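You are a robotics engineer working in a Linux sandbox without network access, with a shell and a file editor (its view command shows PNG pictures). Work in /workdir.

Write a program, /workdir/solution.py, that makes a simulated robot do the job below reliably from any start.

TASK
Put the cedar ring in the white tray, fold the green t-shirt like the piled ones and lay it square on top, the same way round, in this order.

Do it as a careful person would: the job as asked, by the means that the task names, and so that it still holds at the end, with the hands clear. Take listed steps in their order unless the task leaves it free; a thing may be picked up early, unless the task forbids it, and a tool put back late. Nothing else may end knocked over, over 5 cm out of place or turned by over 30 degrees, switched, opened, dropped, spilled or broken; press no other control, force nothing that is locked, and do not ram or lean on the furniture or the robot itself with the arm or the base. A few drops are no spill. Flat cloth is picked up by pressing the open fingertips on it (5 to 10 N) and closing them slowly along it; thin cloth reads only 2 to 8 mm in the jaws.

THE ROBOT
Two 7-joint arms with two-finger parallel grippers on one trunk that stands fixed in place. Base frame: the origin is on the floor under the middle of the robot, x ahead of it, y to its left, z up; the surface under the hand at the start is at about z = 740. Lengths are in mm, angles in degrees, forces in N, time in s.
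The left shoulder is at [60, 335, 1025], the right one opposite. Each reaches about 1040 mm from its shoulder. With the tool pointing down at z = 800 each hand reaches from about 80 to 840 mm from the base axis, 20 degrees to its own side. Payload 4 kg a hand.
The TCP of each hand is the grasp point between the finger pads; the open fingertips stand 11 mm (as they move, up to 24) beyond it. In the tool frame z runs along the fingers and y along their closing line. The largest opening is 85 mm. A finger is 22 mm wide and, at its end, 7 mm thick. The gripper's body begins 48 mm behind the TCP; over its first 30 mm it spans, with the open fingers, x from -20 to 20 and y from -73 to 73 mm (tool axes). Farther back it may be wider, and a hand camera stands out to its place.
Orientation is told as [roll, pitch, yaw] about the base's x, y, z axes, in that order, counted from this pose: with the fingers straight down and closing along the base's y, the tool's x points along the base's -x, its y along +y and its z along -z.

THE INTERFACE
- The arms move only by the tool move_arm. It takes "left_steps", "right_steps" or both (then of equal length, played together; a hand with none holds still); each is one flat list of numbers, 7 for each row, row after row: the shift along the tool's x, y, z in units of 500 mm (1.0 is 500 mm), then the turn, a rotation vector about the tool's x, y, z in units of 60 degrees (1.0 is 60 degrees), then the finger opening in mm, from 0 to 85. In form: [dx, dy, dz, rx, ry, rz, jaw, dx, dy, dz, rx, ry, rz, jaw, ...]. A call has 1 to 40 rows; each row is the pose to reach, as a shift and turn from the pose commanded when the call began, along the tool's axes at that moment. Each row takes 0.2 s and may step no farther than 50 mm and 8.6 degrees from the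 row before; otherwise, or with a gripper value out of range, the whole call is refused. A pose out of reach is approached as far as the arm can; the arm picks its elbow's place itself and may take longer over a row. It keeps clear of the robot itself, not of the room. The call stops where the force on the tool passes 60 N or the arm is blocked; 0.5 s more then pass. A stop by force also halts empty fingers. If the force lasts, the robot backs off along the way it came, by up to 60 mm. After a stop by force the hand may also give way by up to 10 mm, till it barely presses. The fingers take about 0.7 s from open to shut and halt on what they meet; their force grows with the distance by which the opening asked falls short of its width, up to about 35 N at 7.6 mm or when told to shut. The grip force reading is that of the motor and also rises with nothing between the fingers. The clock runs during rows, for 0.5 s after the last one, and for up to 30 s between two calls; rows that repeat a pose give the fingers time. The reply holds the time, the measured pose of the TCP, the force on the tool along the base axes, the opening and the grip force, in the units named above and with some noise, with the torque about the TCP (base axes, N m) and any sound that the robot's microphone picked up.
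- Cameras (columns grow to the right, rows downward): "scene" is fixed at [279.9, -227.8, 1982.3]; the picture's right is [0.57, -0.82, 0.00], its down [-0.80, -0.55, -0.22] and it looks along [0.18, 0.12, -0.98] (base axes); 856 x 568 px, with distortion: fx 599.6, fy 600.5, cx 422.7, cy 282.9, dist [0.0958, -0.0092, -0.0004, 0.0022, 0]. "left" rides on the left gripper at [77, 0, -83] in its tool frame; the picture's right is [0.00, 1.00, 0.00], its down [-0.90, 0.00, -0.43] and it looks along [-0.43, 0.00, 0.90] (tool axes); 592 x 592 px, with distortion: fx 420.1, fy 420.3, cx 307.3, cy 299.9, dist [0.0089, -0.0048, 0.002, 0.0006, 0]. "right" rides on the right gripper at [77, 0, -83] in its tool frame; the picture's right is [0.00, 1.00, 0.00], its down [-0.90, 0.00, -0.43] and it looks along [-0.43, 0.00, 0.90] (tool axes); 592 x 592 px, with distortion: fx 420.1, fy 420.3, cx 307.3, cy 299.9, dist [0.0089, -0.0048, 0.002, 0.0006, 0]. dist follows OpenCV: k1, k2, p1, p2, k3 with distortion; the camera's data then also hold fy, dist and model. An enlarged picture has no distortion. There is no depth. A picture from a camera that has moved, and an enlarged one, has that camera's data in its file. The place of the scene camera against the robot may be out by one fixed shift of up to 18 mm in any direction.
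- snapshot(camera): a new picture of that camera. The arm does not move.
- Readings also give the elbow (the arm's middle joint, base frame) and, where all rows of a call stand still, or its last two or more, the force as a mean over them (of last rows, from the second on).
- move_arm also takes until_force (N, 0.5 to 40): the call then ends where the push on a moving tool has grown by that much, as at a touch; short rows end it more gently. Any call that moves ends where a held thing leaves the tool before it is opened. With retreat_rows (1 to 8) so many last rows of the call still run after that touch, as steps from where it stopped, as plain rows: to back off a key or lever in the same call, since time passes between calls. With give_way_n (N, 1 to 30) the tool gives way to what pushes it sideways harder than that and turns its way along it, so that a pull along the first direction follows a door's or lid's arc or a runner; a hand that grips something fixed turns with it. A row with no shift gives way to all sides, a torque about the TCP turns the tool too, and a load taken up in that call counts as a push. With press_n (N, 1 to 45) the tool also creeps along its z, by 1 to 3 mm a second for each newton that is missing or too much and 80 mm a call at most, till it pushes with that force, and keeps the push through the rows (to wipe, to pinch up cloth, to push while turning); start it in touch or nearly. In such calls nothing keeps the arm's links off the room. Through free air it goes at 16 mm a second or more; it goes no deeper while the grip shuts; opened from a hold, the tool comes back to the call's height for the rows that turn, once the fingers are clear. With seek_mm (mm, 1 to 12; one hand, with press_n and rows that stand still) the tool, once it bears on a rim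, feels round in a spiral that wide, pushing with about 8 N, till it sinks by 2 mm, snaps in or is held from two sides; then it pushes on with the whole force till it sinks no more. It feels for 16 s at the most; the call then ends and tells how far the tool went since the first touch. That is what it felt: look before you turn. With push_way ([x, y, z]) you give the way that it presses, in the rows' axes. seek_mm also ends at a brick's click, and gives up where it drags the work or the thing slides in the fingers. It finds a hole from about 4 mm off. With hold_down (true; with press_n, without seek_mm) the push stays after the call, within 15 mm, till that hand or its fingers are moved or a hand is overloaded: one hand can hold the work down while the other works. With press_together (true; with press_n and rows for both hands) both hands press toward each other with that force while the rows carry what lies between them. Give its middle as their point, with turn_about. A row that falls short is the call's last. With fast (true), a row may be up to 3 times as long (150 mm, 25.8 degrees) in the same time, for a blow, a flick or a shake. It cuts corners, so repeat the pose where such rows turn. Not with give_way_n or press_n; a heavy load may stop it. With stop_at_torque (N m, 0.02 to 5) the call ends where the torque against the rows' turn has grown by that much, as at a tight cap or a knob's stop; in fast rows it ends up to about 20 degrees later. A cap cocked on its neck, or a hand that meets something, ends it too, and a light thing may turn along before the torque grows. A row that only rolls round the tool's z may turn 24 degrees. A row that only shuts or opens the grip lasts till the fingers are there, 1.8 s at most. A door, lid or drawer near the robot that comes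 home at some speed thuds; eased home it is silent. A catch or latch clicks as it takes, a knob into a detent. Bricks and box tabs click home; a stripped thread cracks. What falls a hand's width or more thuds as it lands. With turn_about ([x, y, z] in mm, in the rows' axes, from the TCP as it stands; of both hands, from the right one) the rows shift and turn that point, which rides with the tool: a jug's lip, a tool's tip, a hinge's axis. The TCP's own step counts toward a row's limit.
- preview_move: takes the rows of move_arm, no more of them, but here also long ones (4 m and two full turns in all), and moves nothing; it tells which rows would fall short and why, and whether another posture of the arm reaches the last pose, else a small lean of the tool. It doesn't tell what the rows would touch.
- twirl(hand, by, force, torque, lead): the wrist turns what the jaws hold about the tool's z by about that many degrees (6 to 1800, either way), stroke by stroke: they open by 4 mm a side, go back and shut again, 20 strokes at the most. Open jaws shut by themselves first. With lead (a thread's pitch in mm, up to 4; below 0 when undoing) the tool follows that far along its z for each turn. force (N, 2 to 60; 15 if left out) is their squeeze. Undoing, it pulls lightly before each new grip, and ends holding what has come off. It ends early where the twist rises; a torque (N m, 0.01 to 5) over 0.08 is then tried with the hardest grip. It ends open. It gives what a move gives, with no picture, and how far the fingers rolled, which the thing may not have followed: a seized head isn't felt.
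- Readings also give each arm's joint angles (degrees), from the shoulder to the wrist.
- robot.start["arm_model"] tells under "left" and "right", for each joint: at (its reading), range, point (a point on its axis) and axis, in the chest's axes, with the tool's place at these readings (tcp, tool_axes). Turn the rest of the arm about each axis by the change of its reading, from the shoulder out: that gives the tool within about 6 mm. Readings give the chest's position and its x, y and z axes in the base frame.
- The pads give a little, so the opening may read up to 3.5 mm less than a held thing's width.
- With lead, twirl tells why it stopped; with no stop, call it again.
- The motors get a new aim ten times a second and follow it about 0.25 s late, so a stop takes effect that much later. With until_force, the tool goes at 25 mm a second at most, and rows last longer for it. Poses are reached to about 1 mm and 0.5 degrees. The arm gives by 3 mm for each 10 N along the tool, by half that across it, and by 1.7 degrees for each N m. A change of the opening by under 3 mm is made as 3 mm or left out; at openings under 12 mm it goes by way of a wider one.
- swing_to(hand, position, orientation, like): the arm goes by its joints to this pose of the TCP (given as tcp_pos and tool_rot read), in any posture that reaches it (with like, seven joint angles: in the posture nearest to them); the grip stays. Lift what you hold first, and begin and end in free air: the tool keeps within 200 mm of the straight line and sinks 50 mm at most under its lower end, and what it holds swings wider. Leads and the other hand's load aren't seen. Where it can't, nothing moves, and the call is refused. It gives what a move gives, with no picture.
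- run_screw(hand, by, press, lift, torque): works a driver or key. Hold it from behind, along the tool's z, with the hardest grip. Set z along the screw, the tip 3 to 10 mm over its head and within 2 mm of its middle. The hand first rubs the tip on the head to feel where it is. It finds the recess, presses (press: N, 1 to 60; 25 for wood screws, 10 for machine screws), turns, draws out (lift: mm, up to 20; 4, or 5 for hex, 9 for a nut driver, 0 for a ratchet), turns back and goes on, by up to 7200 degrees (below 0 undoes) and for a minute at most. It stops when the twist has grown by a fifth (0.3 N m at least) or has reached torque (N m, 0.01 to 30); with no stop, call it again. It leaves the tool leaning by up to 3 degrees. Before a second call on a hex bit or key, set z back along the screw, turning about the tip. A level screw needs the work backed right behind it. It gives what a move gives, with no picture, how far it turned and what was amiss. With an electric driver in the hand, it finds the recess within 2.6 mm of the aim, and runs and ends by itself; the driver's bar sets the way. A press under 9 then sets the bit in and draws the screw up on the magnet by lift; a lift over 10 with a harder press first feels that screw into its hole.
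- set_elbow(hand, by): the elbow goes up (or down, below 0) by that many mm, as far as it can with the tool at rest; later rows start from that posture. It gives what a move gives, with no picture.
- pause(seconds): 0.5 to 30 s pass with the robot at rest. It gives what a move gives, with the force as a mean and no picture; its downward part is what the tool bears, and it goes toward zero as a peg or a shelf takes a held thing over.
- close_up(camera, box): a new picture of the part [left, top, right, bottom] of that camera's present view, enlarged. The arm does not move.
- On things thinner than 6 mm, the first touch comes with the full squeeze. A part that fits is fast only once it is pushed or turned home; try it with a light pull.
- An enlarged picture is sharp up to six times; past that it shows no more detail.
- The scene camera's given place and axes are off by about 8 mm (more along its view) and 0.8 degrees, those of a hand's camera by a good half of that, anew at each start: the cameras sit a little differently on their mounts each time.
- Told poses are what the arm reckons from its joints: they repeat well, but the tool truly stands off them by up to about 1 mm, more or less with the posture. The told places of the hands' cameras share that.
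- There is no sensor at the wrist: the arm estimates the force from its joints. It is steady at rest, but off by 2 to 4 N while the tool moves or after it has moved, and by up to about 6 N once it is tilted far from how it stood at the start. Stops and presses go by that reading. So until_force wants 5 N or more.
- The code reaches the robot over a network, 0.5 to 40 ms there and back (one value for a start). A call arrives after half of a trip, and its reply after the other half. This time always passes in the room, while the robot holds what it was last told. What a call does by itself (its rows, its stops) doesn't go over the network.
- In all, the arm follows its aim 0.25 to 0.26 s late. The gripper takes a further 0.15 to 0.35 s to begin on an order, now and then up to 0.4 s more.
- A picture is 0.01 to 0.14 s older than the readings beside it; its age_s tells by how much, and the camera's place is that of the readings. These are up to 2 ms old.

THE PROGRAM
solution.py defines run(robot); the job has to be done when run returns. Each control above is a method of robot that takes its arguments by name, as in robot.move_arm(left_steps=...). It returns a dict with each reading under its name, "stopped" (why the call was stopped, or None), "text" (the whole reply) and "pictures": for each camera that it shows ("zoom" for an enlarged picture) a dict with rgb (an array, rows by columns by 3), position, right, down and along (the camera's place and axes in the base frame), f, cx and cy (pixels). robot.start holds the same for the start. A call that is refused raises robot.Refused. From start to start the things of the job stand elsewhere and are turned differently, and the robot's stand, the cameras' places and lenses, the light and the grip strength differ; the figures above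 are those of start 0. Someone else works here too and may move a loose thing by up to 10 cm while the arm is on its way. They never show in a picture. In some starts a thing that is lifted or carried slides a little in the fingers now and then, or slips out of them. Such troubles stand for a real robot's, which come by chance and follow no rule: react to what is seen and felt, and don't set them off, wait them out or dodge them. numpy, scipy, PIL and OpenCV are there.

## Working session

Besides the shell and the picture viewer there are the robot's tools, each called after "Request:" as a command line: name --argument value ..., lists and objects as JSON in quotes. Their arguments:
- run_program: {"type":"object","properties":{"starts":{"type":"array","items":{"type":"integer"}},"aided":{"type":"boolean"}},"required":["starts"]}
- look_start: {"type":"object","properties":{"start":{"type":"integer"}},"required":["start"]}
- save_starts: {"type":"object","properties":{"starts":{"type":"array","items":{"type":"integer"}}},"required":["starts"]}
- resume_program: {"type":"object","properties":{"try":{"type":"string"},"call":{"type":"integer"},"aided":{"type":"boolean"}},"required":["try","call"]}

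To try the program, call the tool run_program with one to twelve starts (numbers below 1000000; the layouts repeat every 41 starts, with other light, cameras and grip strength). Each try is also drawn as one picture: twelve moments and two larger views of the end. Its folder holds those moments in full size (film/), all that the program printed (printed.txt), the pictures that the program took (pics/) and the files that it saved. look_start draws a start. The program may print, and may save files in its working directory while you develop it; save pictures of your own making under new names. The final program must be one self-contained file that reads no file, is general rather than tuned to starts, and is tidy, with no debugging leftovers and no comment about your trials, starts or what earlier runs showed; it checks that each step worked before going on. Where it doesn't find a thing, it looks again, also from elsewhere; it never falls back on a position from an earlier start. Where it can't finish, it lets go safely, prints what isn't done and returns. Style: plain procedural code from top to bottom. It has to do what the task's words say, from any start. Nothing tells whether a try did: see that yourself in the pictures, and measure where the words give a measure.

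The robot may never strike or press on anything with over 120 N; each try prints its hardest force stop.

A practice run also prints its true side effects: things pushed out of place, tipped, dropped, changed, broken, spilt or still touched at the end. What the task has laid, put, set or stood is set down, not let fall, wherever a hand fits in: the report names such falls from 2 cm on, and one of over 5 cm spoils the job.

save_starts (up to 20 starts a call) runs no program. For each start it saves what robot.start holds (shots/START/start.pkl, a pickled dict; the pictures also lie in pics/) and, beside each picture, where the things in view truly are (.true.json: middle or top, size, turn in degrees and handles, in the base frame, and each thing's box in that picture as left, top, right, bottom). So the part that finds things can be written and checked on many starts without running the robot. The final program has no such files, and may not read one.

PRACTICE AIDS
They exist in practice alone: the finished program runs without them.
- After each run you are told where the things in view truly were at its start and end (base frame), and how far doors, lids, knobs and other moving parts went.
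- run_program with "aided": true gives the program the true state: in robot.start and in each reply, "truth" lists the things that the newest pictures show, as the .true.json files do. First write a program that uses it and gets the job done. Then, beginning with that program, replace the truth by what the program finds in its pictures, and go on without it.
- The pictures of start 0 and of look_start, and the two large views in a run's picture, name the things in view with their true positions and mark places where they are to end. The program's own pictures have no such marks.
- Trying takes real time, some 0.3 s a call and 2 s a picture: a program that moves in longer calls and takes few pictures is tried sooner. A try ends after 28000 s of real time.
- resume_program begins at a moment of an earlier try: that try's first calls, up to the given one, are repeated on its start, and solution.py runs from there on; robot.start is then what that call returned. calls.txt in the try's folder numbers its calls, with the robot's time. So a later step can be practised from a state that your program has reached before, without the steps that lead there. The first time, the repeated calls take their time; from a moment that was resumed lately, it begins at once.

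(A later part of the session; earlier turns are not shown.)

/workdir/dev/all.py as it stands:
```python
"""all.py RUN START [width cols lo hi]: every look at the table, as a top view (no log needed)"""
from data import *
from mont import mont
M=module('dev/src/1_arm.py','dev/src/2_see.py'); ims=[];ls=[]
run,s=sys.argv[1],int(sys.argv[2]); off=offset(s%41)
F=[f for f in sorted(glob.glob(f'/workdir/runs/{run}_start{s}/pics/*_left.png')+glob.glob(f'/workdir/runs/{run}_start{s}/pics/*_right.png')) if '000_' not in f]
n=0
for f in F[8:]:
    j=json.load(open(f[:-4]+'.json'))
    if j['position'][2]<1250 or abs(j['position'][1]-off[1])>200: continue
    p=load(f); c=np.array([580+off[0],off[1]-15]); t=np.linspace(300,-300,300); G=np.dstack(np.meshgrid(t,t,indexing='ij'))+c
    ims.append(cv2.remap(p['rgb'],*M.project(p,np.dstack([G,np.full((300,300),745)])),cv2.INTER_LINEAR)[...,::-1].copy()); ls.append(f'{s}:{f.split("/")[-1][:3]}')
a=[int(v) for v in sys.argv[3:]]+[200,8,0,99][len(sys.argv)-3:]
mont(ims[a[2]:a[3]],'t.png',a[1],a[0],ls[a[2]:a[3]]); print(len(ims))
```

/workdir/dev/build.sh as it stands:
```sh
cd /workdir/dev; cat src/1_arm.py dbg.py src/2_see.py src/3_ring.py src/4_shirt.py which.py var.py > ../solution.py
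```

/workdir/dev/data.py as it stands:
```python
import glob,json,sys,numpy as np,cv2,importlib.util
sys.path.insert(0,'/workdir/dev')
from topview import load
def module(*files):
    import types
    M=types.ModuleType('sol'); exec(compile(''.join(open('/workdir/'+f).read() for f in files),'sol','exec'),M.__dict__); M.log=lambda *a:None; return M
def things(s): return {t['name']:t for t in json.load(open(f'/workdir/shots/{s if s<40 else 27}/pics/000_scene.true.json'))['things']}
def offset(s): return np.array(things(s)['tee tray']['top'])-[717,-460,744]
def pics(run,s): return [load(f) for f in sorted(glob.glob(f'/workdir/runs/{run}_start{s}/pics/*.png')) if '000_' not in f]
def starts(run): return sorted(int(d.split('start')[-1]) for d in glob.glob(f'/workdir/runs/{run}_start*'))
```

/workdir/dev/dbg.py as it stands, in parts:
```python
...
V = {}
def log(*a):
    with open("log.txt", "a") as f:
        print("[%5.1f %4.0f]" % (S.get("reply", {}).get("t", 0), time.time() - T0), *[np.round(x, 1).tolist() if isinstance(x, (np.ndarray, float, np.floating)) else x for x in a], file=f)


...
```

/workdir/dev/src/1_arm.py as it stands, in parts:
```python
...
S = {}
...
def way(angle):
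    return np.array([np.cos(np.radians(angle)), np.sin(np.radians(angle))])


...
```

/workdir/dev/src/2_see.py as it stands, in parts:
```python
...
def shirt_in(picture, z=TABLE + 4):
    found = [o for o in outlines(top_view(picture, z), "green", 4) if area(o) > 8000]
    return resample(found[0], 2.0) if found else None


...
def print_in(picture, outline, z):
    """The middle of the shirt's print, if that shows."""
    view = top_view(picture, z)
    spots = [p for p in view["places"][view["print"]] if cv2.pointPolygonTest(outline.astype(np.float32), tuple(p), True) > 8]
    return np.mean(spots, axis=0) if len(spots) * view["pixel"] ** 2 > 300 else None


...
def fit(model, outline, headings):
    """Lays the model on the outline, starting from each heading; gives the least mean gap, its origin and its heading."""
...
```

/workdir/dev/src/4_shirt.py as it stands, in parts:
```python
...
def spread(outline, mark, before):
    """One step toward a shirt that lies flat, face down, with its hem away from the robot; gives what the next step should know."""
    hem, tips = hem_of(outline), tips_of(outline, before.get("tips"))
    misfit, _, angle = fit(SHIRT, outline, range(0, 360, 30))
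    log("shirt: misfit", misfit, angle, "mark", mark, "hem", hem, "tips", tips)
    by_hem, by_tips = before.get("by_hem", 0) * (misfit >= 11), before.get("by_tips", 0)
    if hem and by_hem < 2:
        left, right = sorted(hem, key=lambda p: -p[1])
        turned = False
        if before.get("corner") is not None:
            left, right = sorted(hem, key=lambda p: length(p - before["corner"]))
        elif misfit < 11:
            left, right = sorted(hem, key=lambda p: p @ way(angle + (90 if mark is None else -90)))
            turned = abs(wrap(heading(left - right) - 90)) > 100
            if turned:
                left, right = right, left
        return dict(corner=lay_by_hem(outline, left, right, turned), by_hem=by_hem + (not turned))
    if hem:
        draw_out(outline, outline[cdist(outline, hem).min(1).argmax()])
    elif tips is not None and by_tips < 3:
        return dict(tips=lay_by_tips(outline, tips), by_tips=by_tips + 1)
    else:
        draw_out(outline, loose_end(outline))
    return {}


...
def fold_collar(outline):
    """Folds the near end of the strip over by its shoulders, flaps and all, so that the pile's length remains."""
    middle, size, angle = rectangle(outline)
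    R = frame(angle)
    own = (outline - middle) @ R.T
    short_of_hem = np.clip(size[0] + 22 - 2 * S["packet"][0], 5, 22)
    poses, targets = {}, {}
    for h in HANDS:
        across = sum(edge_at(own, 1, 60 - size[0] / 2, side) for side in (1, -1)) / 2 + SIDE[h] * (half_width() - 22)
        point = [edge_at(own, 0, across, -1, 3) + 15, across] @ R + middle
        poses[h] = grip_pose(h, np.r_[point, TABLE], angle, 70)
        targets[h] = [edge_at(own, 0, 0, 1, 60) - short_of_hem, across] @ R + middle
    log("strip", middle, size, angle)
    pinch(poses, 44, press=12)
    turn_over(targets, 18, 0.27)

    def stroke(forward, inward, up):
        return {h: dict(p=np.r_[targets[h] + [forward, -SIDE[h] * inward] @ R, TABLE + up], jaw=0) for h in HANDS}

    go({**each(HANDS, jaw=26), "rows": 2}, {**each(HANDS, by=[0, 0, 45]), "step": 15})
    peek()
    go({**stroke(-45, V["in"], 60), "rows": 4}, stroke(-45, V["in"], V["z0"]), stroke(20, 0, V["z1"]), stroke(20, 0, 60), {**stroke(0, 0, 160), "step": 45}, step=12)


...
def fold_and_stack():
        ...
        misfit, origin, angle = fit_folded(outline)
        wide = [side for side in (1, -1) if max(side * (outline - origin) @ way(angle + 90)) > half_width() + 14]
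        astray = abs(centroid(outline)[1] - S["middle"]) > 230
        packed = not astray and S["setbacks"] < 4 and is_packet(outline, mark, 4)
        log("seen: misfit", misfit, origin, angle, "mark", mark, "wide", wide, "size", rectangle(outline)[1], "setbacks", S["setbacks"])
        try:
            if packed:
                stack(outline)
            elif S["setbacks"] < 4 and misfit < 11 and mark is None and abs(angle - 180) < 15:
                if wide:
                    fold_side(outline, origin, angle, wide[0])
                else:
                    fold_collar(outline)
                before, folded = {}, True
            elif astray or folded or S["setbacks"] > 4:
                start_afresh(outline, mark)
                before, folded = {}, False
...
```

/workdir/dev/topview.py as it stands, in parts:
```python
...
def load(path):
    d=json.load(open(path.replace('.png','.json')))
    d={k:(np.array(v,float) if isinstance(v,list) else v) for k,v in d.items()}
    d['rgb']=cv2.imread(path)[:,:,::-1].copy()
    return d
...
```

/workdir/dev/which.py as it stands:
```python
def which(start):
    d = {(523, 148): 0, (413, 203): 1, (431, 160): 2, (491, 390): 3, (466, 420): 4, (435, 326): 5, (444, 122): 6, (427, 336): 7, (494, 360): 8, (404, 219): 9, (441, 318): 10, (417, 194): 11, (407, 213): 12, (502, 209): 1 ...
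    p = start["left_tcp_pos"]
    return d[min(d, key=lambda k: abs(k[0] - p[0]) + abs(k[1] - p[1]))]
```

Request:
run_program --starts '[13,23,6,7,14,9,2,3,11,4,8,0]' --aided true

```text
start 13: the program ran to its end; ended at 282 s after 109 calls; force stops 0; side effects: none; picture: runs/030_start13/film.png
truly, at the start (base frame, mm): cedar ring middle [485.0, 455.0, 790.0], turned -81.0 degrees; tee tray top [717.0, -460.0, 744.0], turned -90.0 degrees; green t-shirt middle [568.0, 4.0, 772.0], its own corners (two of the hem, then the upper outer ends) [[489.0, 0.0, 741.0], [561.0, 9.0, 741.0], [617.0, -94.0, 741.0], [513.0, 81.0, 741.0]], the middle of its top edge [652.0, -18.0, 745.0], 20% lying open; folded orange t-shirt middle [486.0, 460.0, 771.0], turned -89.0 degrees; folded red t-shirt middle [485.0, 452.0, 750.0], turned -91.0 degrees; blue shorts middle [721.0, 430.0, 775.0], its own corners (two of the hem, then the upper outer ends) [[672.0, 446.0, 745.0], [714.0, 330.0, 745.0], [755.0, 379.0, 745.0], [752.0, 423.0, 745.0]], the middle of its top edge [815.0, 459.0, 749.0], 26% lying open; tub middle [717.0, 430.0, 777.0], turned -90.0 degrees
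truly, at the end (base frame, mm): cedar ring middle [699.0, -468.0, 752.0], turned -79.0 degrees; tee tray top [717.0, -460.0, 744.0], turned -90.0 degrees; green t-shirt middle [468.0, 464.0, 795.0], its own corners (two of the hem, then the upper outer ends) [[534.0, 494.0, 789.0], [529.0, 445.0, 790.0], [503.0, 504.0, 801.0], [479.0, 496.0, 793.0]], the middle of its top edge [590.0, 462.0, 783.0], 28% lying open; cedar block middle [445.0, -485.0, 779.0], turned -73.0 degrees; brush middle [520.0, -485.0, 784.0], turned -88.0 degrees; folded grey shorts middle [486.0, -482.0, 763.0], turned -89.0 degrees; folded black shorts middle [473.0, -492.0, 747.0], turned -91.0 degrees
Setback: stopped in row 20 (left hand): the held thing left the tool; the commanded pose is now the measured one

start 23: the program ran to its end; ended at 318 s after 121 calls; force stops 0; side effects: none; picture: runs/030_start23/film.png
truly, at the start (base frame, mm): cedar ring middle [535.0, 555.0, 790.0], turned -81.0 degrees; tee tray top [767.0, -360.0, 744.0], turned -90.0 degrees; green t-shirt middle [618.0, 104.0, 772.0], its own corners (two of the hem, then the upper outer ends) [[539.0, 99.0, 741.0], [611.0, 108.0, 741.0], [667.0, 6.0, 741.0], [563.0, 181.0, 741.0]], the middle of its top edge [702.0, 82.0, 745.0], 20% lying open; folded orange t-shirt middle [536.0, 560.0, 771.0], turned -89.0 degrees; cedar block middle [495.0, -385.0, 779.0], turned -73.0 degrees; folded red t-shirt middle [535.0, 552.0, 750.0], turned -91.0 degrees; folded grey shorts middle [536.0, -382.0, 763.0], turned -89.0 degrees; brush middle [570.0, -385.0, 784.0], turned -88.0 degrees; folded black shorts middle [523.0, -392.0, 747.0], turned -91.0 degrees
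truly, at the end (base frame, mm): cedar ring middle [742.0, -363.0, 752.0], turned -76.0 degrees; tee tray top [767.0, -360.0, 744.0], turned -90.0 degrees; green t-shirt middle [597.0, -52.0, 763.0], its own corners (two of the hem, then the upper outer ends) [[579.0, 109.0, 755.0], [581.0, 98.0, 741.0], [644.0, -111.0, 785.0], [642.0, -90.0, 766.0]], the middle of its top edge [674.0, -50.0, 756.0], 21% lying open; cedar block middle [495.0, -385.0, 779.0], turned -73.0 degrees; brush middle [570.0, -385.0, 784.0], turned -88.0 degrees; folded grey shorts middle [536.0, -382.0, 763.0], turned -89.0 degrees; folded black shorts middle [523.0, -392.0, 747.0], turned -91.0 degrees; white tray middle [767.0, -360.0, 765.0], turned -90.0 degrees; candelabra leaflet middle [979.0, -175.0, 873.0], turned -90.0 degrees
Not done: folding the shirt and laying it on the pile (the shirt does not come out neat)

start 6: the program ran to its end; ended at 319 s after 124 calls; force stops 0; side effects: none; picture: runs/030_start6/film.png
truly, at the start (base frame, mm): cedar ring middle [435.0, 405.0, 790.0], turned -81.0 degrees; tee tray top [667.0, -510.0, 744.0], turned -90.0 degrees; green t-shirt middle [518.0, -46.0, 772.0], its own corners (two of the hem, then the upper outer ends) [[439.0, -51.0, 741.0], [511.0, -42.0, 741.0], [567.0, -144.0, 741.0], [463.0, 31.0, 741.0]], the middle of its top edge [602.0, -68.0, 745.0], 20% lying open; folded orange t-shirt middle [436.0, 410.0, 771.0], turned -89.0 degrees; folded red t-shirt middle [435.0, 402.0, 750.0], turned -91.0 degrees; cedar block middle [395.0, -535.0, 779.0], turned -73.0 degrees; blue shorts middle [671.0, 379.0, 775.0], its own corners (two of the hem, then the upper outer ends) [[622.0, 396.0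, 745.0], [664.0, 280.0, 745.0], [705.0, 328.0, 745.0], [702.0, 373.0, 745.0]], the middle of its top edge [765.0, 409.0, 749.0], 26% lying open; brush middle [470.0, -535.0, 784.0], turned -88.0 degrees
truly, at the end (base frame, mm): cedar ring middle [645.0, -517.0, 752.0], turned -76.0 degrees; tee tray top [667.0, -510.0, 744.0], turned -90.0 degrees; green t-shirt middle [497.0, -162.0, 761.0], its own corners (two of the hem, then the upper outer ends) [[433.0, -20.0, 761.0], [451.0, -80.0, 741.0], [536.0, -97.0, 745.0], [551.0, -84.0, 756.0]], the middle of its top edge [535.0, -147.0, 778.0], 23% lying open; brush middle [470.0, -535.0, 784.0], turned -88.0 degrees; folded grey shorts middle [436.0, -532.0, 763.0], turned -89.0 degrees; cedar block middle [395.0, -535.0, 779.0], turned -73.0 degrees; folded black shorts middle [423.0, -542.0, 747.0], turned -91.0 degrees; white tray middle [667.0, -510.0, 765.0], turned -90.0 degrees; candelabra leaflet middle [879.0, -325.0, 873.0], turned -90.0 degrees
Not done: folding the shirt and laying it on the pile (the shirt does not come out neat)

start 7: the program ran to its end; ended at 271 s after 109 calls; force stops 0; side effects: none; picture: runs/030_start7/film.png
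truly, at the start (base frame, mm): cedar ring middle [435.0, 605.0, 790.0], turned -81.0 degrees; tee tray top [667.0, -310.0, 744.0], turned -90.0 degrees; green t-shirt middle [512.0, 136.0, 772.0], its own corners (two of the hem, then the upper outer ends) [[591.0, 140.0, 741.0], [519.0, 131.0, 741.0], [463.0, 234.0, 741.0], [567.0, 59.0, 741.0]], the middle of its top edge [428.0, 158.0, 745.0], 20% lying open
truly, at the end (base frame, mm): cedar ring middle [648.0, -310.0, 752.0], turned -77.0 degrees; tee tray top [667.0, -310.0, 744.0], turned -90.0 degrees; green t-shirt middle [417.0, 607.0, 796.0], its own corners (two of the hem, then the upper outer ends) [[470.0, 607.0, 787.0], [475.0, 586.0, 791.0], [444.0, 634.0, 802.0], [482.0, 631.0, 798.0]], the middle of its top edge [543.0, 606.0, 791.0], 27% lying open; cedar block middle [395.0, -335.0, 779.0], turned -73.0 degrees; brush middle [470.0, -335.0, 784.0], turned -88.0 degrees; folded grey shorts middle [436.0, -332.0, 763.0], turned -89.0 degrees; folded black shorts middle [423.0, -342.0, 747.0], turned -91.0 degrees; white tray middle [667.0, -310.0, 765.0], turned -90.0 degrees

start 14: the program ran to its end; ended at 307 s after 113 calls; force stops 0; side effects: none; picture: runs/030_start14/film.png
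truly, at the start (base frame, mm): cedar ring middle [535.0, 455.0, 790.0], turned -81.0 degrees; tee tray top [767.0, -460.0, 744.0], turned -90.0 degrees; green t-shirt middle [612.0, -14.0, 772.0], its own corners (two of the hem, then the upper outer ends) [[691.0, -10.0, 741.0], [619.0, -19.0, 741.0], [563.0, 84.0, 741.0], [667.0, -91.0, 741.0]], the middle of its top edge [528.0, 8.0, 745.0], 20% lying open; folded orange t-shirt middle [536.0, 460.0, 771.0], turned -89.0 degrees; cedar block middle [495.0, -485.0, 779.0], turned -73.0 degrees; folded red t-shirt middle [535.0, 452.0, 750.0], turned -91.0 degrees; folded grey shorts middle [536.0, -482.0, 763.0], turned -89.0 degrees
truly, at the end (base frame, mm): cedar ring middle [750.0, -449.0, 752.0], turned -73.0 degrees; tee tray top [767.0, -460.0, 744.0], turned -90.0 degrees; green t-shirt middle [606.0, 9.0, 760.0], its own corners (two of the hem, then the upper outer ends) [[602.0, -215.0, 762.0], [448.0, 4.0, 749.0], [574.0, 137.0, 754.0], [652.0, 86.0, 775.0]], the middle of its top edge [625.0, 39.0, 741.0], 41% lying open; brush middle [570.0, -485.0, 784.0], turned -88.0 degrees; folded grey shorts middle [536.0, -482.0, 763.0], turned -89.0 degrees; cedar block middle [495.0, -485.0, 779.0], turned -73.0 degrees; folded black shorts middle [523.0, -492.0, 747.0], turned -91.0 degrees; white tray middle [767.0, -460.0, 765.0], turned -90.0 degrees; candelabra leaflet middle [979.0, -275.0, 873.0], turned -90.0 degrees
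Not done: folding the shirt and laying it on the pile (the shirt does not come out neat)

start 9: the program ran to its end; ended at 304 s after 120 calls; force stops 0; side effects: none; picture: runs/030_start9/film.png
truly, at the start (base frame, mm): cedar ring middle [535.0, 505.0, 790.0], turned -81.0 degrees; tee tray top [767.0, -410.0, 744.0], turned -90.0 degrees; green t-shirt middle [612.0, 36.0, 772.0], its own corners (two of the hem, then the upper outer ends) [[691.0, 40.0, 741.0], [619.0, 31.0, 741.0], [563.0, 134.0, 741.0], [667.0, -41.0, 741.0]], the middle of its top edge [528.0, 58.0, 745.0], 20% lying open; brush middle [570.0, -435.0, 784.0], turned -88.0 degrees; cedar block middle [495.0, -435.0, 779.0], turned -73.0 degrees; folded grey shorts middle [536.0, -432.0, 763.0], turned -89.0 degrees; folded black shorts middle [523.0, -442.0, 747.0], turned -91.0 degrees
truly, at the end (base frame, mm): cedar ring middle [750.0, -411.0, 752.0], turned -75.0 degrees; tee tray top [767.0, -410.0, 744.0], turned -90.0 degrees; green t-shirt middle [591.0, -76.0, 756.0], its own corners (two of the hem, then the upper outer ends) [[585.0, 48.0, 742.0], [497.0, 45.0, 742.0], [617.0, 35.0, 741.0], [608.0, -99.0, 752.0]], the middle of its top edge [655.0, -84.0, 758.0], 29% lying open; cedar block middle [495.0, -435.0, 779.0], turned -73.0 degrees; brush middle [570.0, -435.0, 784.0], turned -88.0 degrees; folded grey shorts middle [536.0, -432.0, 763.0], turned -89.0 degrees; folded black shorts middle [523.0, -442.0, 747.0], turned -91.0 degrees; white tray middle [767.0, -410.0, 765.0], turned -90.0 degrees; candelabra leaflet middle [979.0, -225.0, 873.0], turned -90.0 degrees
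Not done: folding the shirt and laying it on the pile (the shirt does not come out neat)

start 2: the program ran to its end; ended at 327 s after 122 calls; force stops 0; side effects: none; picture: runs/030_start2/film.png
truly, at the start (base frame, mm): cedar ring middle [435.0, 455.0, 790.0], turned -81.0 degrees; tee tray top [667.0, -460.0, 744.0], turned -90.0 degrees; green t-shirt middle [518.0, 4.0, 772.0], its own corners (two of the hem, then the upper outer ends) [[439.0, -1.0, 741.0], [511.0, 8.0, 741.0], [567.0, -94.0, 741.0], [463.0, 81.0, 741.0]], the middle of its top edge [602.0, -18.0, 745.0], 20% lying open; folded orange t-shirt middle [436.0, 460.0, 771.0], turned -89.0 degrees; folded red t-shirt middle [435.0, 452.0, 750.0], turned -91.0 degrees
truly, at the end (base frame, mm): cedar ring middle [648.0, -460.0, 752.0], turned -75.0 degrees; tee tray top [667.0, -460.0, 744.0], turned -90.0 degrees; green t-shirt middle [511.0, -7.0, 745.0], its own corners (two of the hem, then the upper outer ends) [[721.0, 161.0, 759.0], [731.0, -139.0, 752.0], [398.0, -148.0, 753.0], [374.0, 146.0, 760.0]], the middle of its top edge [319.0, -19.0, 746.0], 89% lying open; box leaflet middle [879.0, 245.0, 873.0], turned -90.0 degrees; candelabra leaflet middle [879.0, -275.0, 873.0], turned -90.0 degrees; blue shorts middle [671.0, 429.0, 775.0], its own corners (two of the hem, then the upper outer ends) [[622.0, 446.0, 745.0], [664.0, 330.0, 745.0], [705.0, 378.0, 745.0], [702.0, 423.0, 745.0]], the middle of its top edge [765.0, 459.0, 749.0], 26% lying open; tub middle [667.0, 430.0, 777.0], turned -90.0 degrees; white tray middle [667.0, -460.0, 765.0], turned -90.0 degrees
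Not done: folding the shirt and laying it on the pile (the shirt does not come out neat)

start 3: the program ran to its end; ended at 318 s after 119 calls; force stops 0; side effects: none; picture: runs/030_start3/film.png
truly, at the start (base frame, mm): cedar ring middle [385.0, 555.0, 790.0], turned -81.0 degrees; tee tray top [617.0, -360.0, 744.0], turned -90.0 degrees; green t-shirt middle [468.0, 104.0, 772.0], its own corners (two of the hem, then the upper outer ends) [[389.0, 100.0, 741.0], [461.0, 109.0, 741.0], [517.0, 6.0, 741.0], [413.0, 181.0, 741.0]], the middle of its top edge [552.0, 82.0, 745.0], 20% lying open; blue shorts middle [621.0, 530.0, 775.0], its own corners (two of the hem, then the upper outer ends) [[572.0, 546.0, 745.0], [614.0, 430.0, 745.0], [655.0, 478.0, 745.0], [652.0, 523.0, 745.0]], the middle of its top edge [715.0, 559.0, 749.0], 26% lying open; folded orange t-shirt middle [386.0, 560.0, 771.0], turned -89.0 degrees; tub middle [617.0, 530.0, 777.0], turned -90.0 degrees; folded red t-shirt middle [385.0, 552.0, 750.0], turned -91.0 degrees; box leaflet middle [829.0, 345.0, 873.0], turned -90.0 degrees
truly, at the end (base frame, mm): cedar ring middle [596.0, -353.0, 752.0], turned -75.0 degrees; tee tray top [617.0, -360.0, 744.0], turned -90.0 degrees; green t-shirt middle [425.0, -9.0, 758.0], its own corners (two of the hem, then the upper outer ends) [[341.0, 145.0, 748.0], [335.0, 97.0, 742.0], [417.0, 10.0, 748.0], [463.0, 57.0, 741.0]], the middle of its top edge [459.0, -13.0, 753.0], 31% lying open; brush middle [420.0, -385.0, 784.0], turned -88.0 degrees; cedar block middle [345.0, -385.0, 779.0], turned -73.0 degrees; folded grey shorts middle [386.0, -382.0, 763.0], turned -89.0 degrees; folded black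 shorts middle [373.0, -392.0, 747.0], turned -91.0 degrees; white tray middle [617.0, -360.0, 765.0], turned -90.0 degrees; candelabra leaflet middle [829.0, -175.0, 873.0], turned -90.0 degrees
Not done: folding the shirt and laying it on the pile (the shirt does not come out neat)

start 11: the program ran to its end; ended at 316 s after 129 calls; force stops 0; side effects: none; picture: runs/030_start11/film.png
truly, at the start (base frame, mm): cedar ring middle [435.0, 505.0, 790.0], turned -81.0 degrees; tee tray top [667.0, -410.0, 744.0], turned -90.0 degrees; green t-shirt middle [518.0, 54.0, 772.0], its own corners (two of the hem, then the upper outer ends) [[439.0, 49.0, 741.0], [511.0, 58.0, 741.0], [567.0, -44.0, 741.0], [463.0, 131.0, 741.0]], the middle of its top edge [602.0, 32.0, 745.0], 20% lying open; brush middle [470.0, -435.0, 784.0], turned -88.0 degrees; cedar block middle [395.0, -435.0, 779.0], turned -73.0 degrees; folded grey shorts middle [436.0, -432.0, 763.0], turned -89.0 degrees; folded black shorts middle [423.0, -442.0, 747.0], turned -91.0 degrees
truly, at the end (base frame, mm): cedar ring middle [646.0, -410.0, 752.0], turned -75.0 degrees; tee tray top [667.0, -410.0, 744.0], turned -90.0 degrees; green t-shirt middle [416.0, 514.0, 795.0], its own corners (two of the hem, then the upper outer ends) [[501.0, 537.0, 787.0], [508.0, 495.0, 790.0], [432.0, 552.0, 804.0], [433.0, 530.0, 786.0]], the middle of its top edge [535.0, 502.0, 783.0], 27% lying open; cedar block middle [395.0, -435.0, 779.0], turned -73.0 degrees; brush middle [470.0, -435.0, 784.0], turned -88.0 degrees; folded grey shorts middle [436.0, -432.0, 763.0], turned -89.0 degrees; folded black shorts middle [423.0, -442.0, 747.0], turned -91.0 degrees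; white tray middle [667.0, -410.0, 765.0], turned -90.0 degrees
Setback: the ring is no longer there
Setback: stopped in row 7 (left hand): the held thing left the tool; the commanded pose is now the measured one

start 4: the program ran to its end; ended at 312 s after 124 calls; force stops 0; side effects: none; picture: runs/030_start4/film.png
truly, at the start (base frame, mm): cedar ring middle [385.0, 605.0, 790.0], turned -81.0 degrees; tee tray top [617.0, -310.0, 744.0], turned -90.0 degrees; green t-shirt middle [468.0, 154.0, 772.0], its own corners (two of the hem, then the upper outer ends) [[389.0, 150.0, 741.0], [461.0, 159.0, 741.0], [517.0, 56.0, 741.0], [413.0, 231.0, 741.0]], the middle of its top edge [552.0, 132.0, 745.0], 20% lying open; folded orange t-shirt middle [386.0, 610.0, 771.0], turned -89.0 degrees; blue shorts middle [621.0, 580.0, 775.0], its own corners (two of the hem, then the upper outer ends) [[572.0, 596.0, 745.0], [614.0, 480.0, 745.0], [655.0, 528.0, 745.0], [652.0, 573.0, 745.0]], the middle of its top edge [715.0, 609.0, 749.0], 26% lying open; folded red t-shirt middle [385.0, 602.0, 750.0], turned -91.0 degrees; tub middle [617.0, 580.0, 777.0], turned -90.0 degrees; box leaflet middle [829.0, 395.0, 873.0], turned -90.0 degrees; brush middle [420.0, -335.0, 784.0], turned -88.0 degrees; cedar block middle [345.0, -335.0, 779.0], turned -73.0 degrees
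truly, at the end (base frame, mm): cedar ring middle [600.0, -303.0, 752.0], turned -75.0 degrees; tee tray top [617.0, -310.0, 744.0], turned -90.0 degrees; green t-shirt middle [371.0, 612.0, 796.0], its own corners (two of the hem, then the upper outer ends) [[432.0, 624.0, 788.0], [440.0, 594.0, 790.0], [392.0, 633.0, 805.0], [431.0, 607.0, 798.0]], the middle of its top edge [496.0, 614.0, 783.0], 27% lying open; brush middle [420.0, -335.0, 784.0], turned -88.0 degrees; cedar block middle [345.0, -335.0, 779.0], turned -73.0 degrees; folded grey shorts middle [386.0, -332.0, 763.0], turned -89.0 degrees; folded black shorts middle [373.0, -342.0, 747.0], turned -91.0 degrees; white tray middle [617.0, -310.0, 765.0], turned -90.0 degrees
Setback: stopped in row 12 (left hand): the held thing left the tool; the commanded pose is now the measured one

start 8: the program ran to its end; ended at 281 s after 108 calls; force stops 0; side effects: none; picture: runs/030_start8/film.png
truly, at the start (base frame, mm): cedar ring middle [535.0, 605.0, 790.0], turned -81.0 degrees; tee tray top [767.0, -310.0, 744.0], turned -90.0 degrees; green t-shirt middle [612.0, 136.0, 772.0], its own corners (two of the hem, then the upper outer ends) [[691.0, 140.0, 741.0], [619.0, 131.0, 741.0], [563.0, 234.0, 741.0], [667.0, 59.0, 741.0]], the middle of its top edge [528.0, 158.0, 745.0], 20% lying open; folded orange t-shirt middle [536.0, 610.0, 771.0], turned -89.0 degrees; folded red t-shirt middle [535.0, 602.0, 750.0], turned -91.0 degrees; cedar block middle [495.0, -335.0, 779.0], turned -73.0 degrees; brush middle [570.0, -335.0, 784.0], turned -88.0 degrees; folded grey shorts middle [536.0, -332.0, 763.0], turned -89.0 degrees; folded black shorts middle [523.0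, -342.0, 747.0], turned -91.0 degrees
truly, at the end (base frame, mm): cedar ring middle [747.0, -325.0, 752.0], turned -76.0 degrees; tee tray top [767.0, -310.0, 744.0], turned -90.0 degrees; green t-shirt middle [526.0, 610.0, 796.0], its own corners (two of the hem, then the upper outer ends) [[598.0, 648.0, 788.0], [593.0, 579.0, 793.0], [554.0, 657.0, 796.0], [559.0, 618.0, 792.0]], the middle of its top edge [641.0, 603.0, 783.0], 26% lying open; cedar block middle [495.0, -335.0, 779.0], turned -73.0 degrees; brush middle [570.0, -335.0, 784.0], turned -88.0 degrees; folded grey shorts middle [536.0, -332.0, 763.0], turned -89.0 degrees; folded black shorts middle [523.0, -342.0, 747.0], turned -91.0 degrees

start 0: the program ran to its end; ended at 291 s after 116 calls; force stops 0; side effects: none; picture: runs/030_start0/film.png
truly, at the start (base frame, mm): cedar ring middle [485.0, 405.0, 790.0], turned -81.0 degrees; tee tray top [717.0, -510.0, 744.0], turned -90.0 degrees; green t-shirt middle [562.0, -64.0, 772.0], its own corners (two of the hem, then the upper outer ends) [[641.0, -60.0, 741.0], [569.0, -69.0, 741.0], [513.0, 34.0, 741.0], [617.0, -141.0, 741.0]], the middle of its top edge [478.0, -42.0, 745.0], 20% lying open; folded orange t-shirt middle [486.0, 410.0, 771.0], turned -89.0 degrees; folded red t-shirt middle [485.0, 402.0, 750.0], turned -91.0 degrees; blue shorts middle [721.0, 379.0, 775.0], its own corners (two of the hem, then the upper outer ends) [[672.0, 396.0, 745.0], [714.0, 280.0, 745.0], [755.0, 328.0, 745.0], [752.0, 373.0, 745.0]], the middle of its top edge [815.0, 409.0, 749.0], 26% lying open; tub middle [717.0, 380.0, 777.0], turned -90.0 degrees; cedar block middle [445.0, -535.0, 779.0], turned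 -73.0 degrees
truly, at the end (base frame, mm): cedar ring middle [696.0, -509.0, 752.0], turned -76.0 degrees; tee tray top [717.0, -510.0, 744.0], turned -90.0 degrees; green t-shirt middle [556.0, -164.0, 747.0], its own corners (two of the hem, then the upper outer ends) [[406.0, 50.0, 750.0], [718.0, 50.0, 750.0], [753.0, -277.0, 749.0], [383.0, -256.0, 741.0]], the middle of its top edge [535.0, -330.0, 746.0], 80% lying open; box leaflet middle [929.0, 195.0, 873.0], turned -90.0 degrees; blue shorts middle [721.0, 379.0, 775.0], its own corners (two of the hem, then the upper outer ends) [[672.0, 396.0, 745.0], [714.0, 280.0, 745.0], [755.0, 328.0, 745.0], [752.0, 373.0, 745.0]], the middle of its top edge [815.0, 409.0, 749.0], 26% lying open; tub middle [717.0, 380.0, 777.0], turned -90.0 degrees; folded orange t-shirt middle [486.0, 410.0, 771.0], turned -89.0 degrees; folded red t-shirt middle [485.0, 402.0, 750.0], turned -91.0 degrees; candelabra leaflet middle [929.0, -325.0, 873.0], turned -90.0 degrees
Not done: folding the shirt and laying it on the pile (the shirt does not come out neat)
```

```bash
cd /workdir/dev; python seq.py 030; cat > cs.py <<'E'
"""cs.py RUN: collar fold: true neck and hem before the stroke, after it, on the pile"""
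import sys,re,numpy as np
from data import starts
for s in starts(sys.argv[1]):
    L=open(f'/workdir/runs/{sys.argv[1]}_start{s}/log.txt').read().split('\n')
    v=[l for l in L if 'variant' in l][0].split('variant')[1]
    k=[i for i,l in enumerate(L) if '] strip' in l]
    if not k: print(s,v); continue
    out=[]
    for l in L[k[-1]:]:
        if ' tee ' in l:
            n=eval(re.search(r'neck (\[.*?\])',l)[1]); o=np.array(eval(re.search(r'tee (\[\[.*?\]\])',l)[1])); c=np.array(eval(re.search(r'corners (\[\[.*?\]\])',l)[1])); t=float(re.search(r'top (\S+)',l)[1])
            z=782 if t>800 and n[2]>780 and c[:,1].mean()>380 else 740
            e='fold %d neck %+d z%d hem %+d top %d'%(np.sort(c[:,0])[:2].mean(),n[0]-np.sort(c[:,0])[:2].mean(),n[2]-z,o[:2,0].mean()-np.sort(c[:,0])[:2].mean(),t-z)
            if e not in out: out.append(e)
    print(s,list(eval(v).values())[1:],' | '.join(out))
E
python cs.py 030; python pp.py 030 13,23,6,7,14,9,2,3,11,4,8,0
```

```text
0 | 19 draw | 22 tips | 18 hem | 10 S1 | 12 draw | 18 247x198 draw | 19 tips | 20 hem !shirt does not come out neat
2 | 18 draw | 20 tips | 19 tips | 19 hem | 17 hem | 7 hem | 18 hem | 12 hem !shirt does not come out neat
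3 | 18 draw | 22 tips | 18 hem | 13 hem | 8 S1 | 8 S-1 | 5 434x177 COLLAR | 14 233x189 draw !shirt does not come out neat
4 !row 12 (left hand): held thing left tool | 18 draw | 20 tips | 18 hem | 7 S1 | 6 S-1 | 6 437x179 COLLAR | 14 236x185 STACK result [2.0, 1.0] [238.1, 180.1] -1.8 done
6 | 18 draw | 21 tips | 18 hem | 6 S1 | 6 S-1 | 8 419x176 COLLAR | 15 237x181 STACK result [-2.7, 1.0] [233.7, 176.3] 0.4 | 14 257x199 draw !shirt does not come out neat
7 | 18 draw | 20 tips | 19 hem | 9 S1 | 7 S-1 | 7 428x176 COLLAR | 15 246x178 STACK result [-4.6, -3.6] [237.0, 177.1] 0.1 done
8 | 18 draw | 21 tips | 18 hem | 7 S1 | 7 S-1 | 5 433x180 COLLAR | 15 227x187 STACK result [3.3, 1.1] [225.1, 179.2] -0.7 done
9 | 18 draw | 22 tips | 18 hem | 6 S1 | 4 S-1 | 3 449x189 COLLAR | 14 243x196 STACK result [-2.1, 2.9] [241.5, 201.2] -1.8 | 17 draw !shirt does not come out neat
11 !ring is no longer there !row 7 (left hand): held thing left tool | 18 draw | 22 tips | 18 hem | 7 S1 | 6 S-1 | 4 443x181 COLLAR | 14 228x186 STACK result [-5.1, 0.4] [224.7, 184.8] -2.4 done
13 !row 20 (left hand): held thing left tool | 18 draw | 20 tips | 16 hem | 7 S1 | 6 S-1 | 4 444x181 COLLAR | 15 242x184 STACK result [-1.8, 0.4] [234.4, 184.7] -1.6 done
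14 | 19 draw | 22 tips | 18 hem | 4 S1 | 5 S-1 | 6 444x174 COLLAR | 15 234x179 draw | 19 draw !shirt does not come out neat
23 | 18 draw | 21 tips | 18 hem | 7 S1 | 5 S-1 | 3 437x185 COLLAR | 14 239x188 STACK result [3.7, -0.2] [242.9, 187.8] -1.8 | 14 draw !shirt does not come out neat
0  {'reject': 0, 'in': 4, 'z0': 31, 'z1': 25}
2  {'reject': 0, 'in': 26, 'z0': 27, 'z1': 24}
3 [26, 27, 24] fold 498 neck +204 z16 hem +179 top 47 | fold 530 neck +199 z4 hem +169 top 48
4 [4, 31, 25] fold 523 neck +213 z16 hem +160 top 39 | fold 273 neck +222 z1 hem +162 top 41
6 [26, 34, 26] fold 568 neck +162 z34 hem +166 top 49 | fold 568 neck +204 z27 hem +166 top 40 | fold 321 neck +215 z5 hem +165 top 43
7 [26, 34, 26] fold 564 neck +215 z31 hem +158 top 44 | fold 564 neck +220 z28 hem +158 top 46 | fold 314 neck +228 z9 hem +158 top 47
8 [4, 31, 25] fold 667 neck +184 z27 hem +169 top 48 | fold 667 neck +213 z2 hem +169 top 40 | fold 432 neck +208 z1 hem +163 top 46
9 [26, 27, 24] fold 658 neck +220 z4 hem +158 top 43 | fold 658 neck +221 z3 hem +160 top 38 | fold 417 neck +217 z1 hem +151 top 47
11 [4, 31, 25] fold 548 neck +162 z21 hem +178 top 47 | fold 548 neck +211 z2 hem +179 top 40 | fold 320 neck +214 z1 hem +184 top 41
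13 [26, 34, 26] fold 619 neck +182 z34 hem +163 top 55 | fold 621 neck +220 z6 hem +161 top 44 | fold 370 neck +220 z1 hem +161 top 45
14 [26, 27, 24] fold 665 neck +210 z3 hem +158 top 46 | fold 683 neck +212 z2 hem +155 top 40 | fold 537 neck +107 z9 hem +54 top 54
23 [26, 34, 26] fold 672 neck +187 z17 hem +153 top 43 | fold 672 neck +187 z16 hem +153 top 39 | fold 425 neck +214 z1 hem +144 top 50
```

View /workdir/dev/t.png

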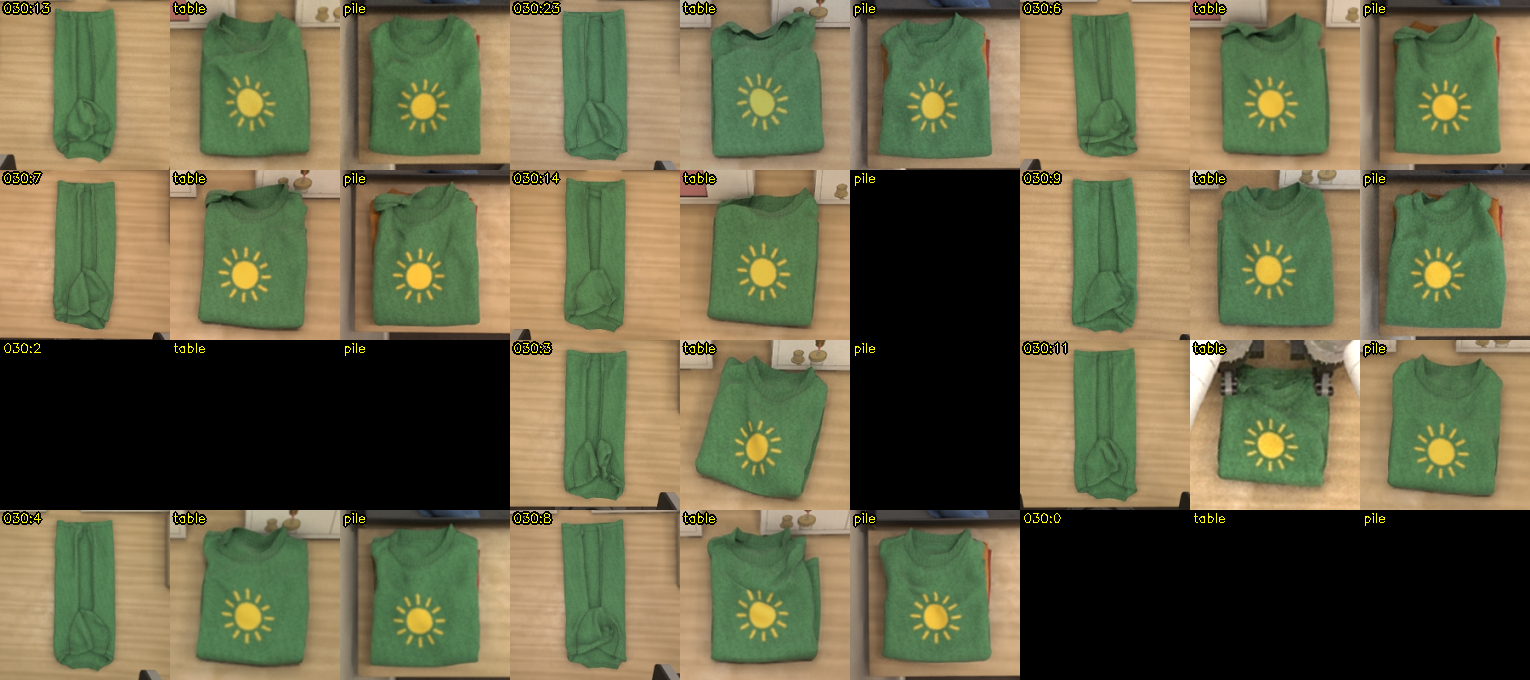

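```bash
cd /workdir/dev
python res.py 030; python all.py 030 0 200 9; cp t.png t2.png; python all.py 030 2 200 9; cp t.png t3.png; python all.py 030 3 200 9; python - <<'E'
import cv2,numpy as np
cv2.imwrite('t2.png',np.vstack([cv2.imread(f) for f in ('t2.png','t3.png','t.png')]))
E
```

```text
030 4 156 size [238. 180.] want [223. 184.] mid [2. 1.] ang -2 miss [ 8.  3.  6. -3.] fill 0.90 bulge [11.  1.  4.  1.] mark [-42.   9.] OK
030 6 140 size [233. 176.] want [222. 184.] mid [-3.  1.] ang 0 miss [ 3. -3.  8. -4.] fill 0.87 bulge [17.  2.  3.  2.] mark [-36.   1.] REJECT
030 7 138 size [237. 177.] want [223. 184.] mid [-5. -4.] ang 0 miss [ 3. -7. 12.  0.] fill 0.89 bulge [14.  1.  5.  1.] mark [-34.  11.] OK
030 8 139 size [225. 179.] want [221. 182.] mid [3. 1.] ang -1 miss [ 6.  1. -1. -4.] fill 0.89 bulge [11.  2.  4.  4.] mark [-36.  -0.] OK
030 9 136 size [241. 201.] want [226. 187.] mid [-2.  3.] ang -2 miss [ 4. 13. 12.  3.] fill 0.84 bulge [18.  0.  7.  4.] mark [-32.  12.] REJECT
030 11 161 size [225. 185.] want [224. 185.] mid [-5.  0.] ang -2 miss [-3.  4.  8.  1.] fill 0.92 bulge [7. 1. 2. 4.] mark [-49.   2.] OK
030 13 139 size [235. 185.] want [225. 185.] mid [-2.  0.] ang -2 miss [ 2.  3.  8. -1.] fill 0.91 bulge [9. 1. 3. 2.] mark [-35.   3.] OK
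030 23 138 size [243. 188.] want [226. 186.] mid [ 4. -0.] ang -2 miss [11.  4.  6. -2.] fill 0.84 bulge [17.  1.  7.  4.] mark [-34.   4.] REJECT
8
8
8
```

View /workdir/dev/t2.png

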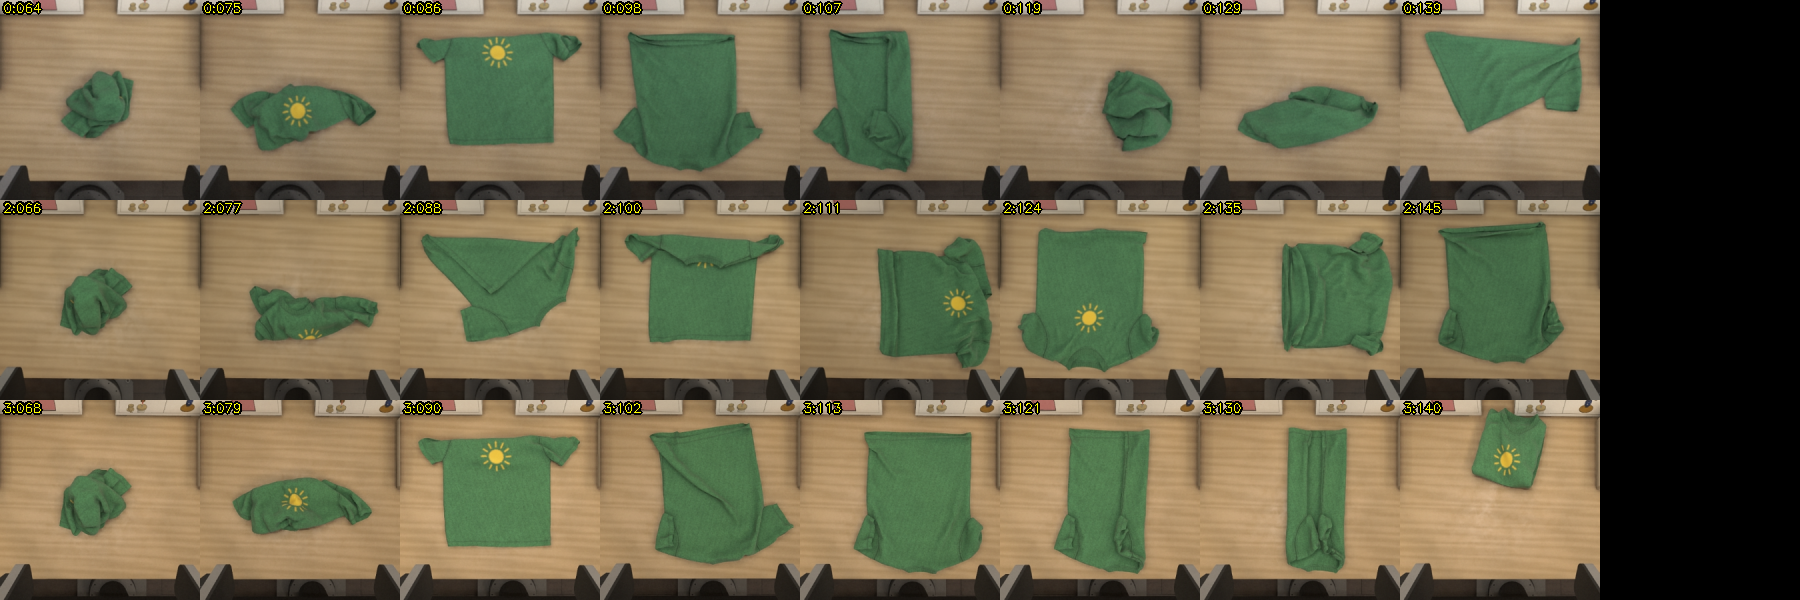

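```bash
cd /workdir/dev; python - <<'E'
p='src/4_shirt.py'; s=open(p).read()
def rep(a,b):
    global s
    assert s.count(a)==1,a
    s=s.replace(a,b)
rep('size[0] + 22 - 2 * S["packet"][0], 5, 22)','size[0] + V["short"] - 2 * S["packet"][0], 15, V["short"])')
rep('''        elif misfit < 11:
''','''        elif misfit < 11 and (mark is not None or np.ptp(outline @ way(angle)) > 370):
''')
rep('''S["setbacks"] < 4 and misfit < 11 and mark is None''','''S["setbacks"] < 4 and misfit < (13 if folded else 11) and mark is None''')
open(p,'w').write(s)
E
cat > var.py <<'E'


DEFAULT = dict(reject=0)
A, B, C = {"in": 4, "z0": 33, "z1": 27, "short": 44}, {"in": 4, "z0": 36, "z1": 30, "short": 52}, {"in": 4, "z0": 33, "z1": 27, "short": 52}


def accept():
    return True


def variant(robot):
    global MOST_STEPS
    MOST_STEPS = 10
    V.update(DEFAULT)
    V.update([A, B, C][{13: 0, 23: 0, 6: 0, 7: 0, 14: 1, 9: 1, 2: 1, 3: 1}.get(which(robot.start), 2)])
    log("variant", V)
E
sh build.sh; python m7.py 13 3 8 2>&1 | tail; python - <<'E'
from data import *
M=module('dev/src/1_arm.py','dev/src/2_see.py')
for run,s,k in (('030',0,'086'),('030',2,'100'),('030',3,'090'),('027',105,'182'),('027',105,'221'),('027',105,'421'),('027',107,'164'),('027',110,'104'),('027',110,'197'),('030',2,'124')):
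    M.S.clear(); p=dict(load(f'/workdir/runs/{run}_start{s}/pics/{k}_left.png'),camera='left'); o=M.shirt_in(p); m,_,a=M.fit(M.SHIRT,o,range(0,360,30))
    print(s,k,round(m,1),round(a),np.ptp(o@M.way(a)).round(),M.print_in(p,o,744))
E
```

```text
13 [0. 0. 0.]
  time 268 98
3 [-100.  100.    0.]
  time 267 98
8 [ 50. 150.   0.]
  time 266 97
0 086 9.8 1 333.0 [720.99775687 -58.12825992]
2 100 10.7 360 325.0 None
3 090 9.0 0 334.0 [611.99761764  95.7118587 ]
105 182 11.4 360 317.0 None
105 221 17.0 358 266.0 [812.05234675  70.5263723 ]
105 421 12.3 2 340.0 None
107 164 14.2 346 359.0 None
110 104 13.3 3 313.0 None
110 197 9.7 356 324.0 None
2 124 7.0 178 428.0 [475.917297    17.79292086]
```

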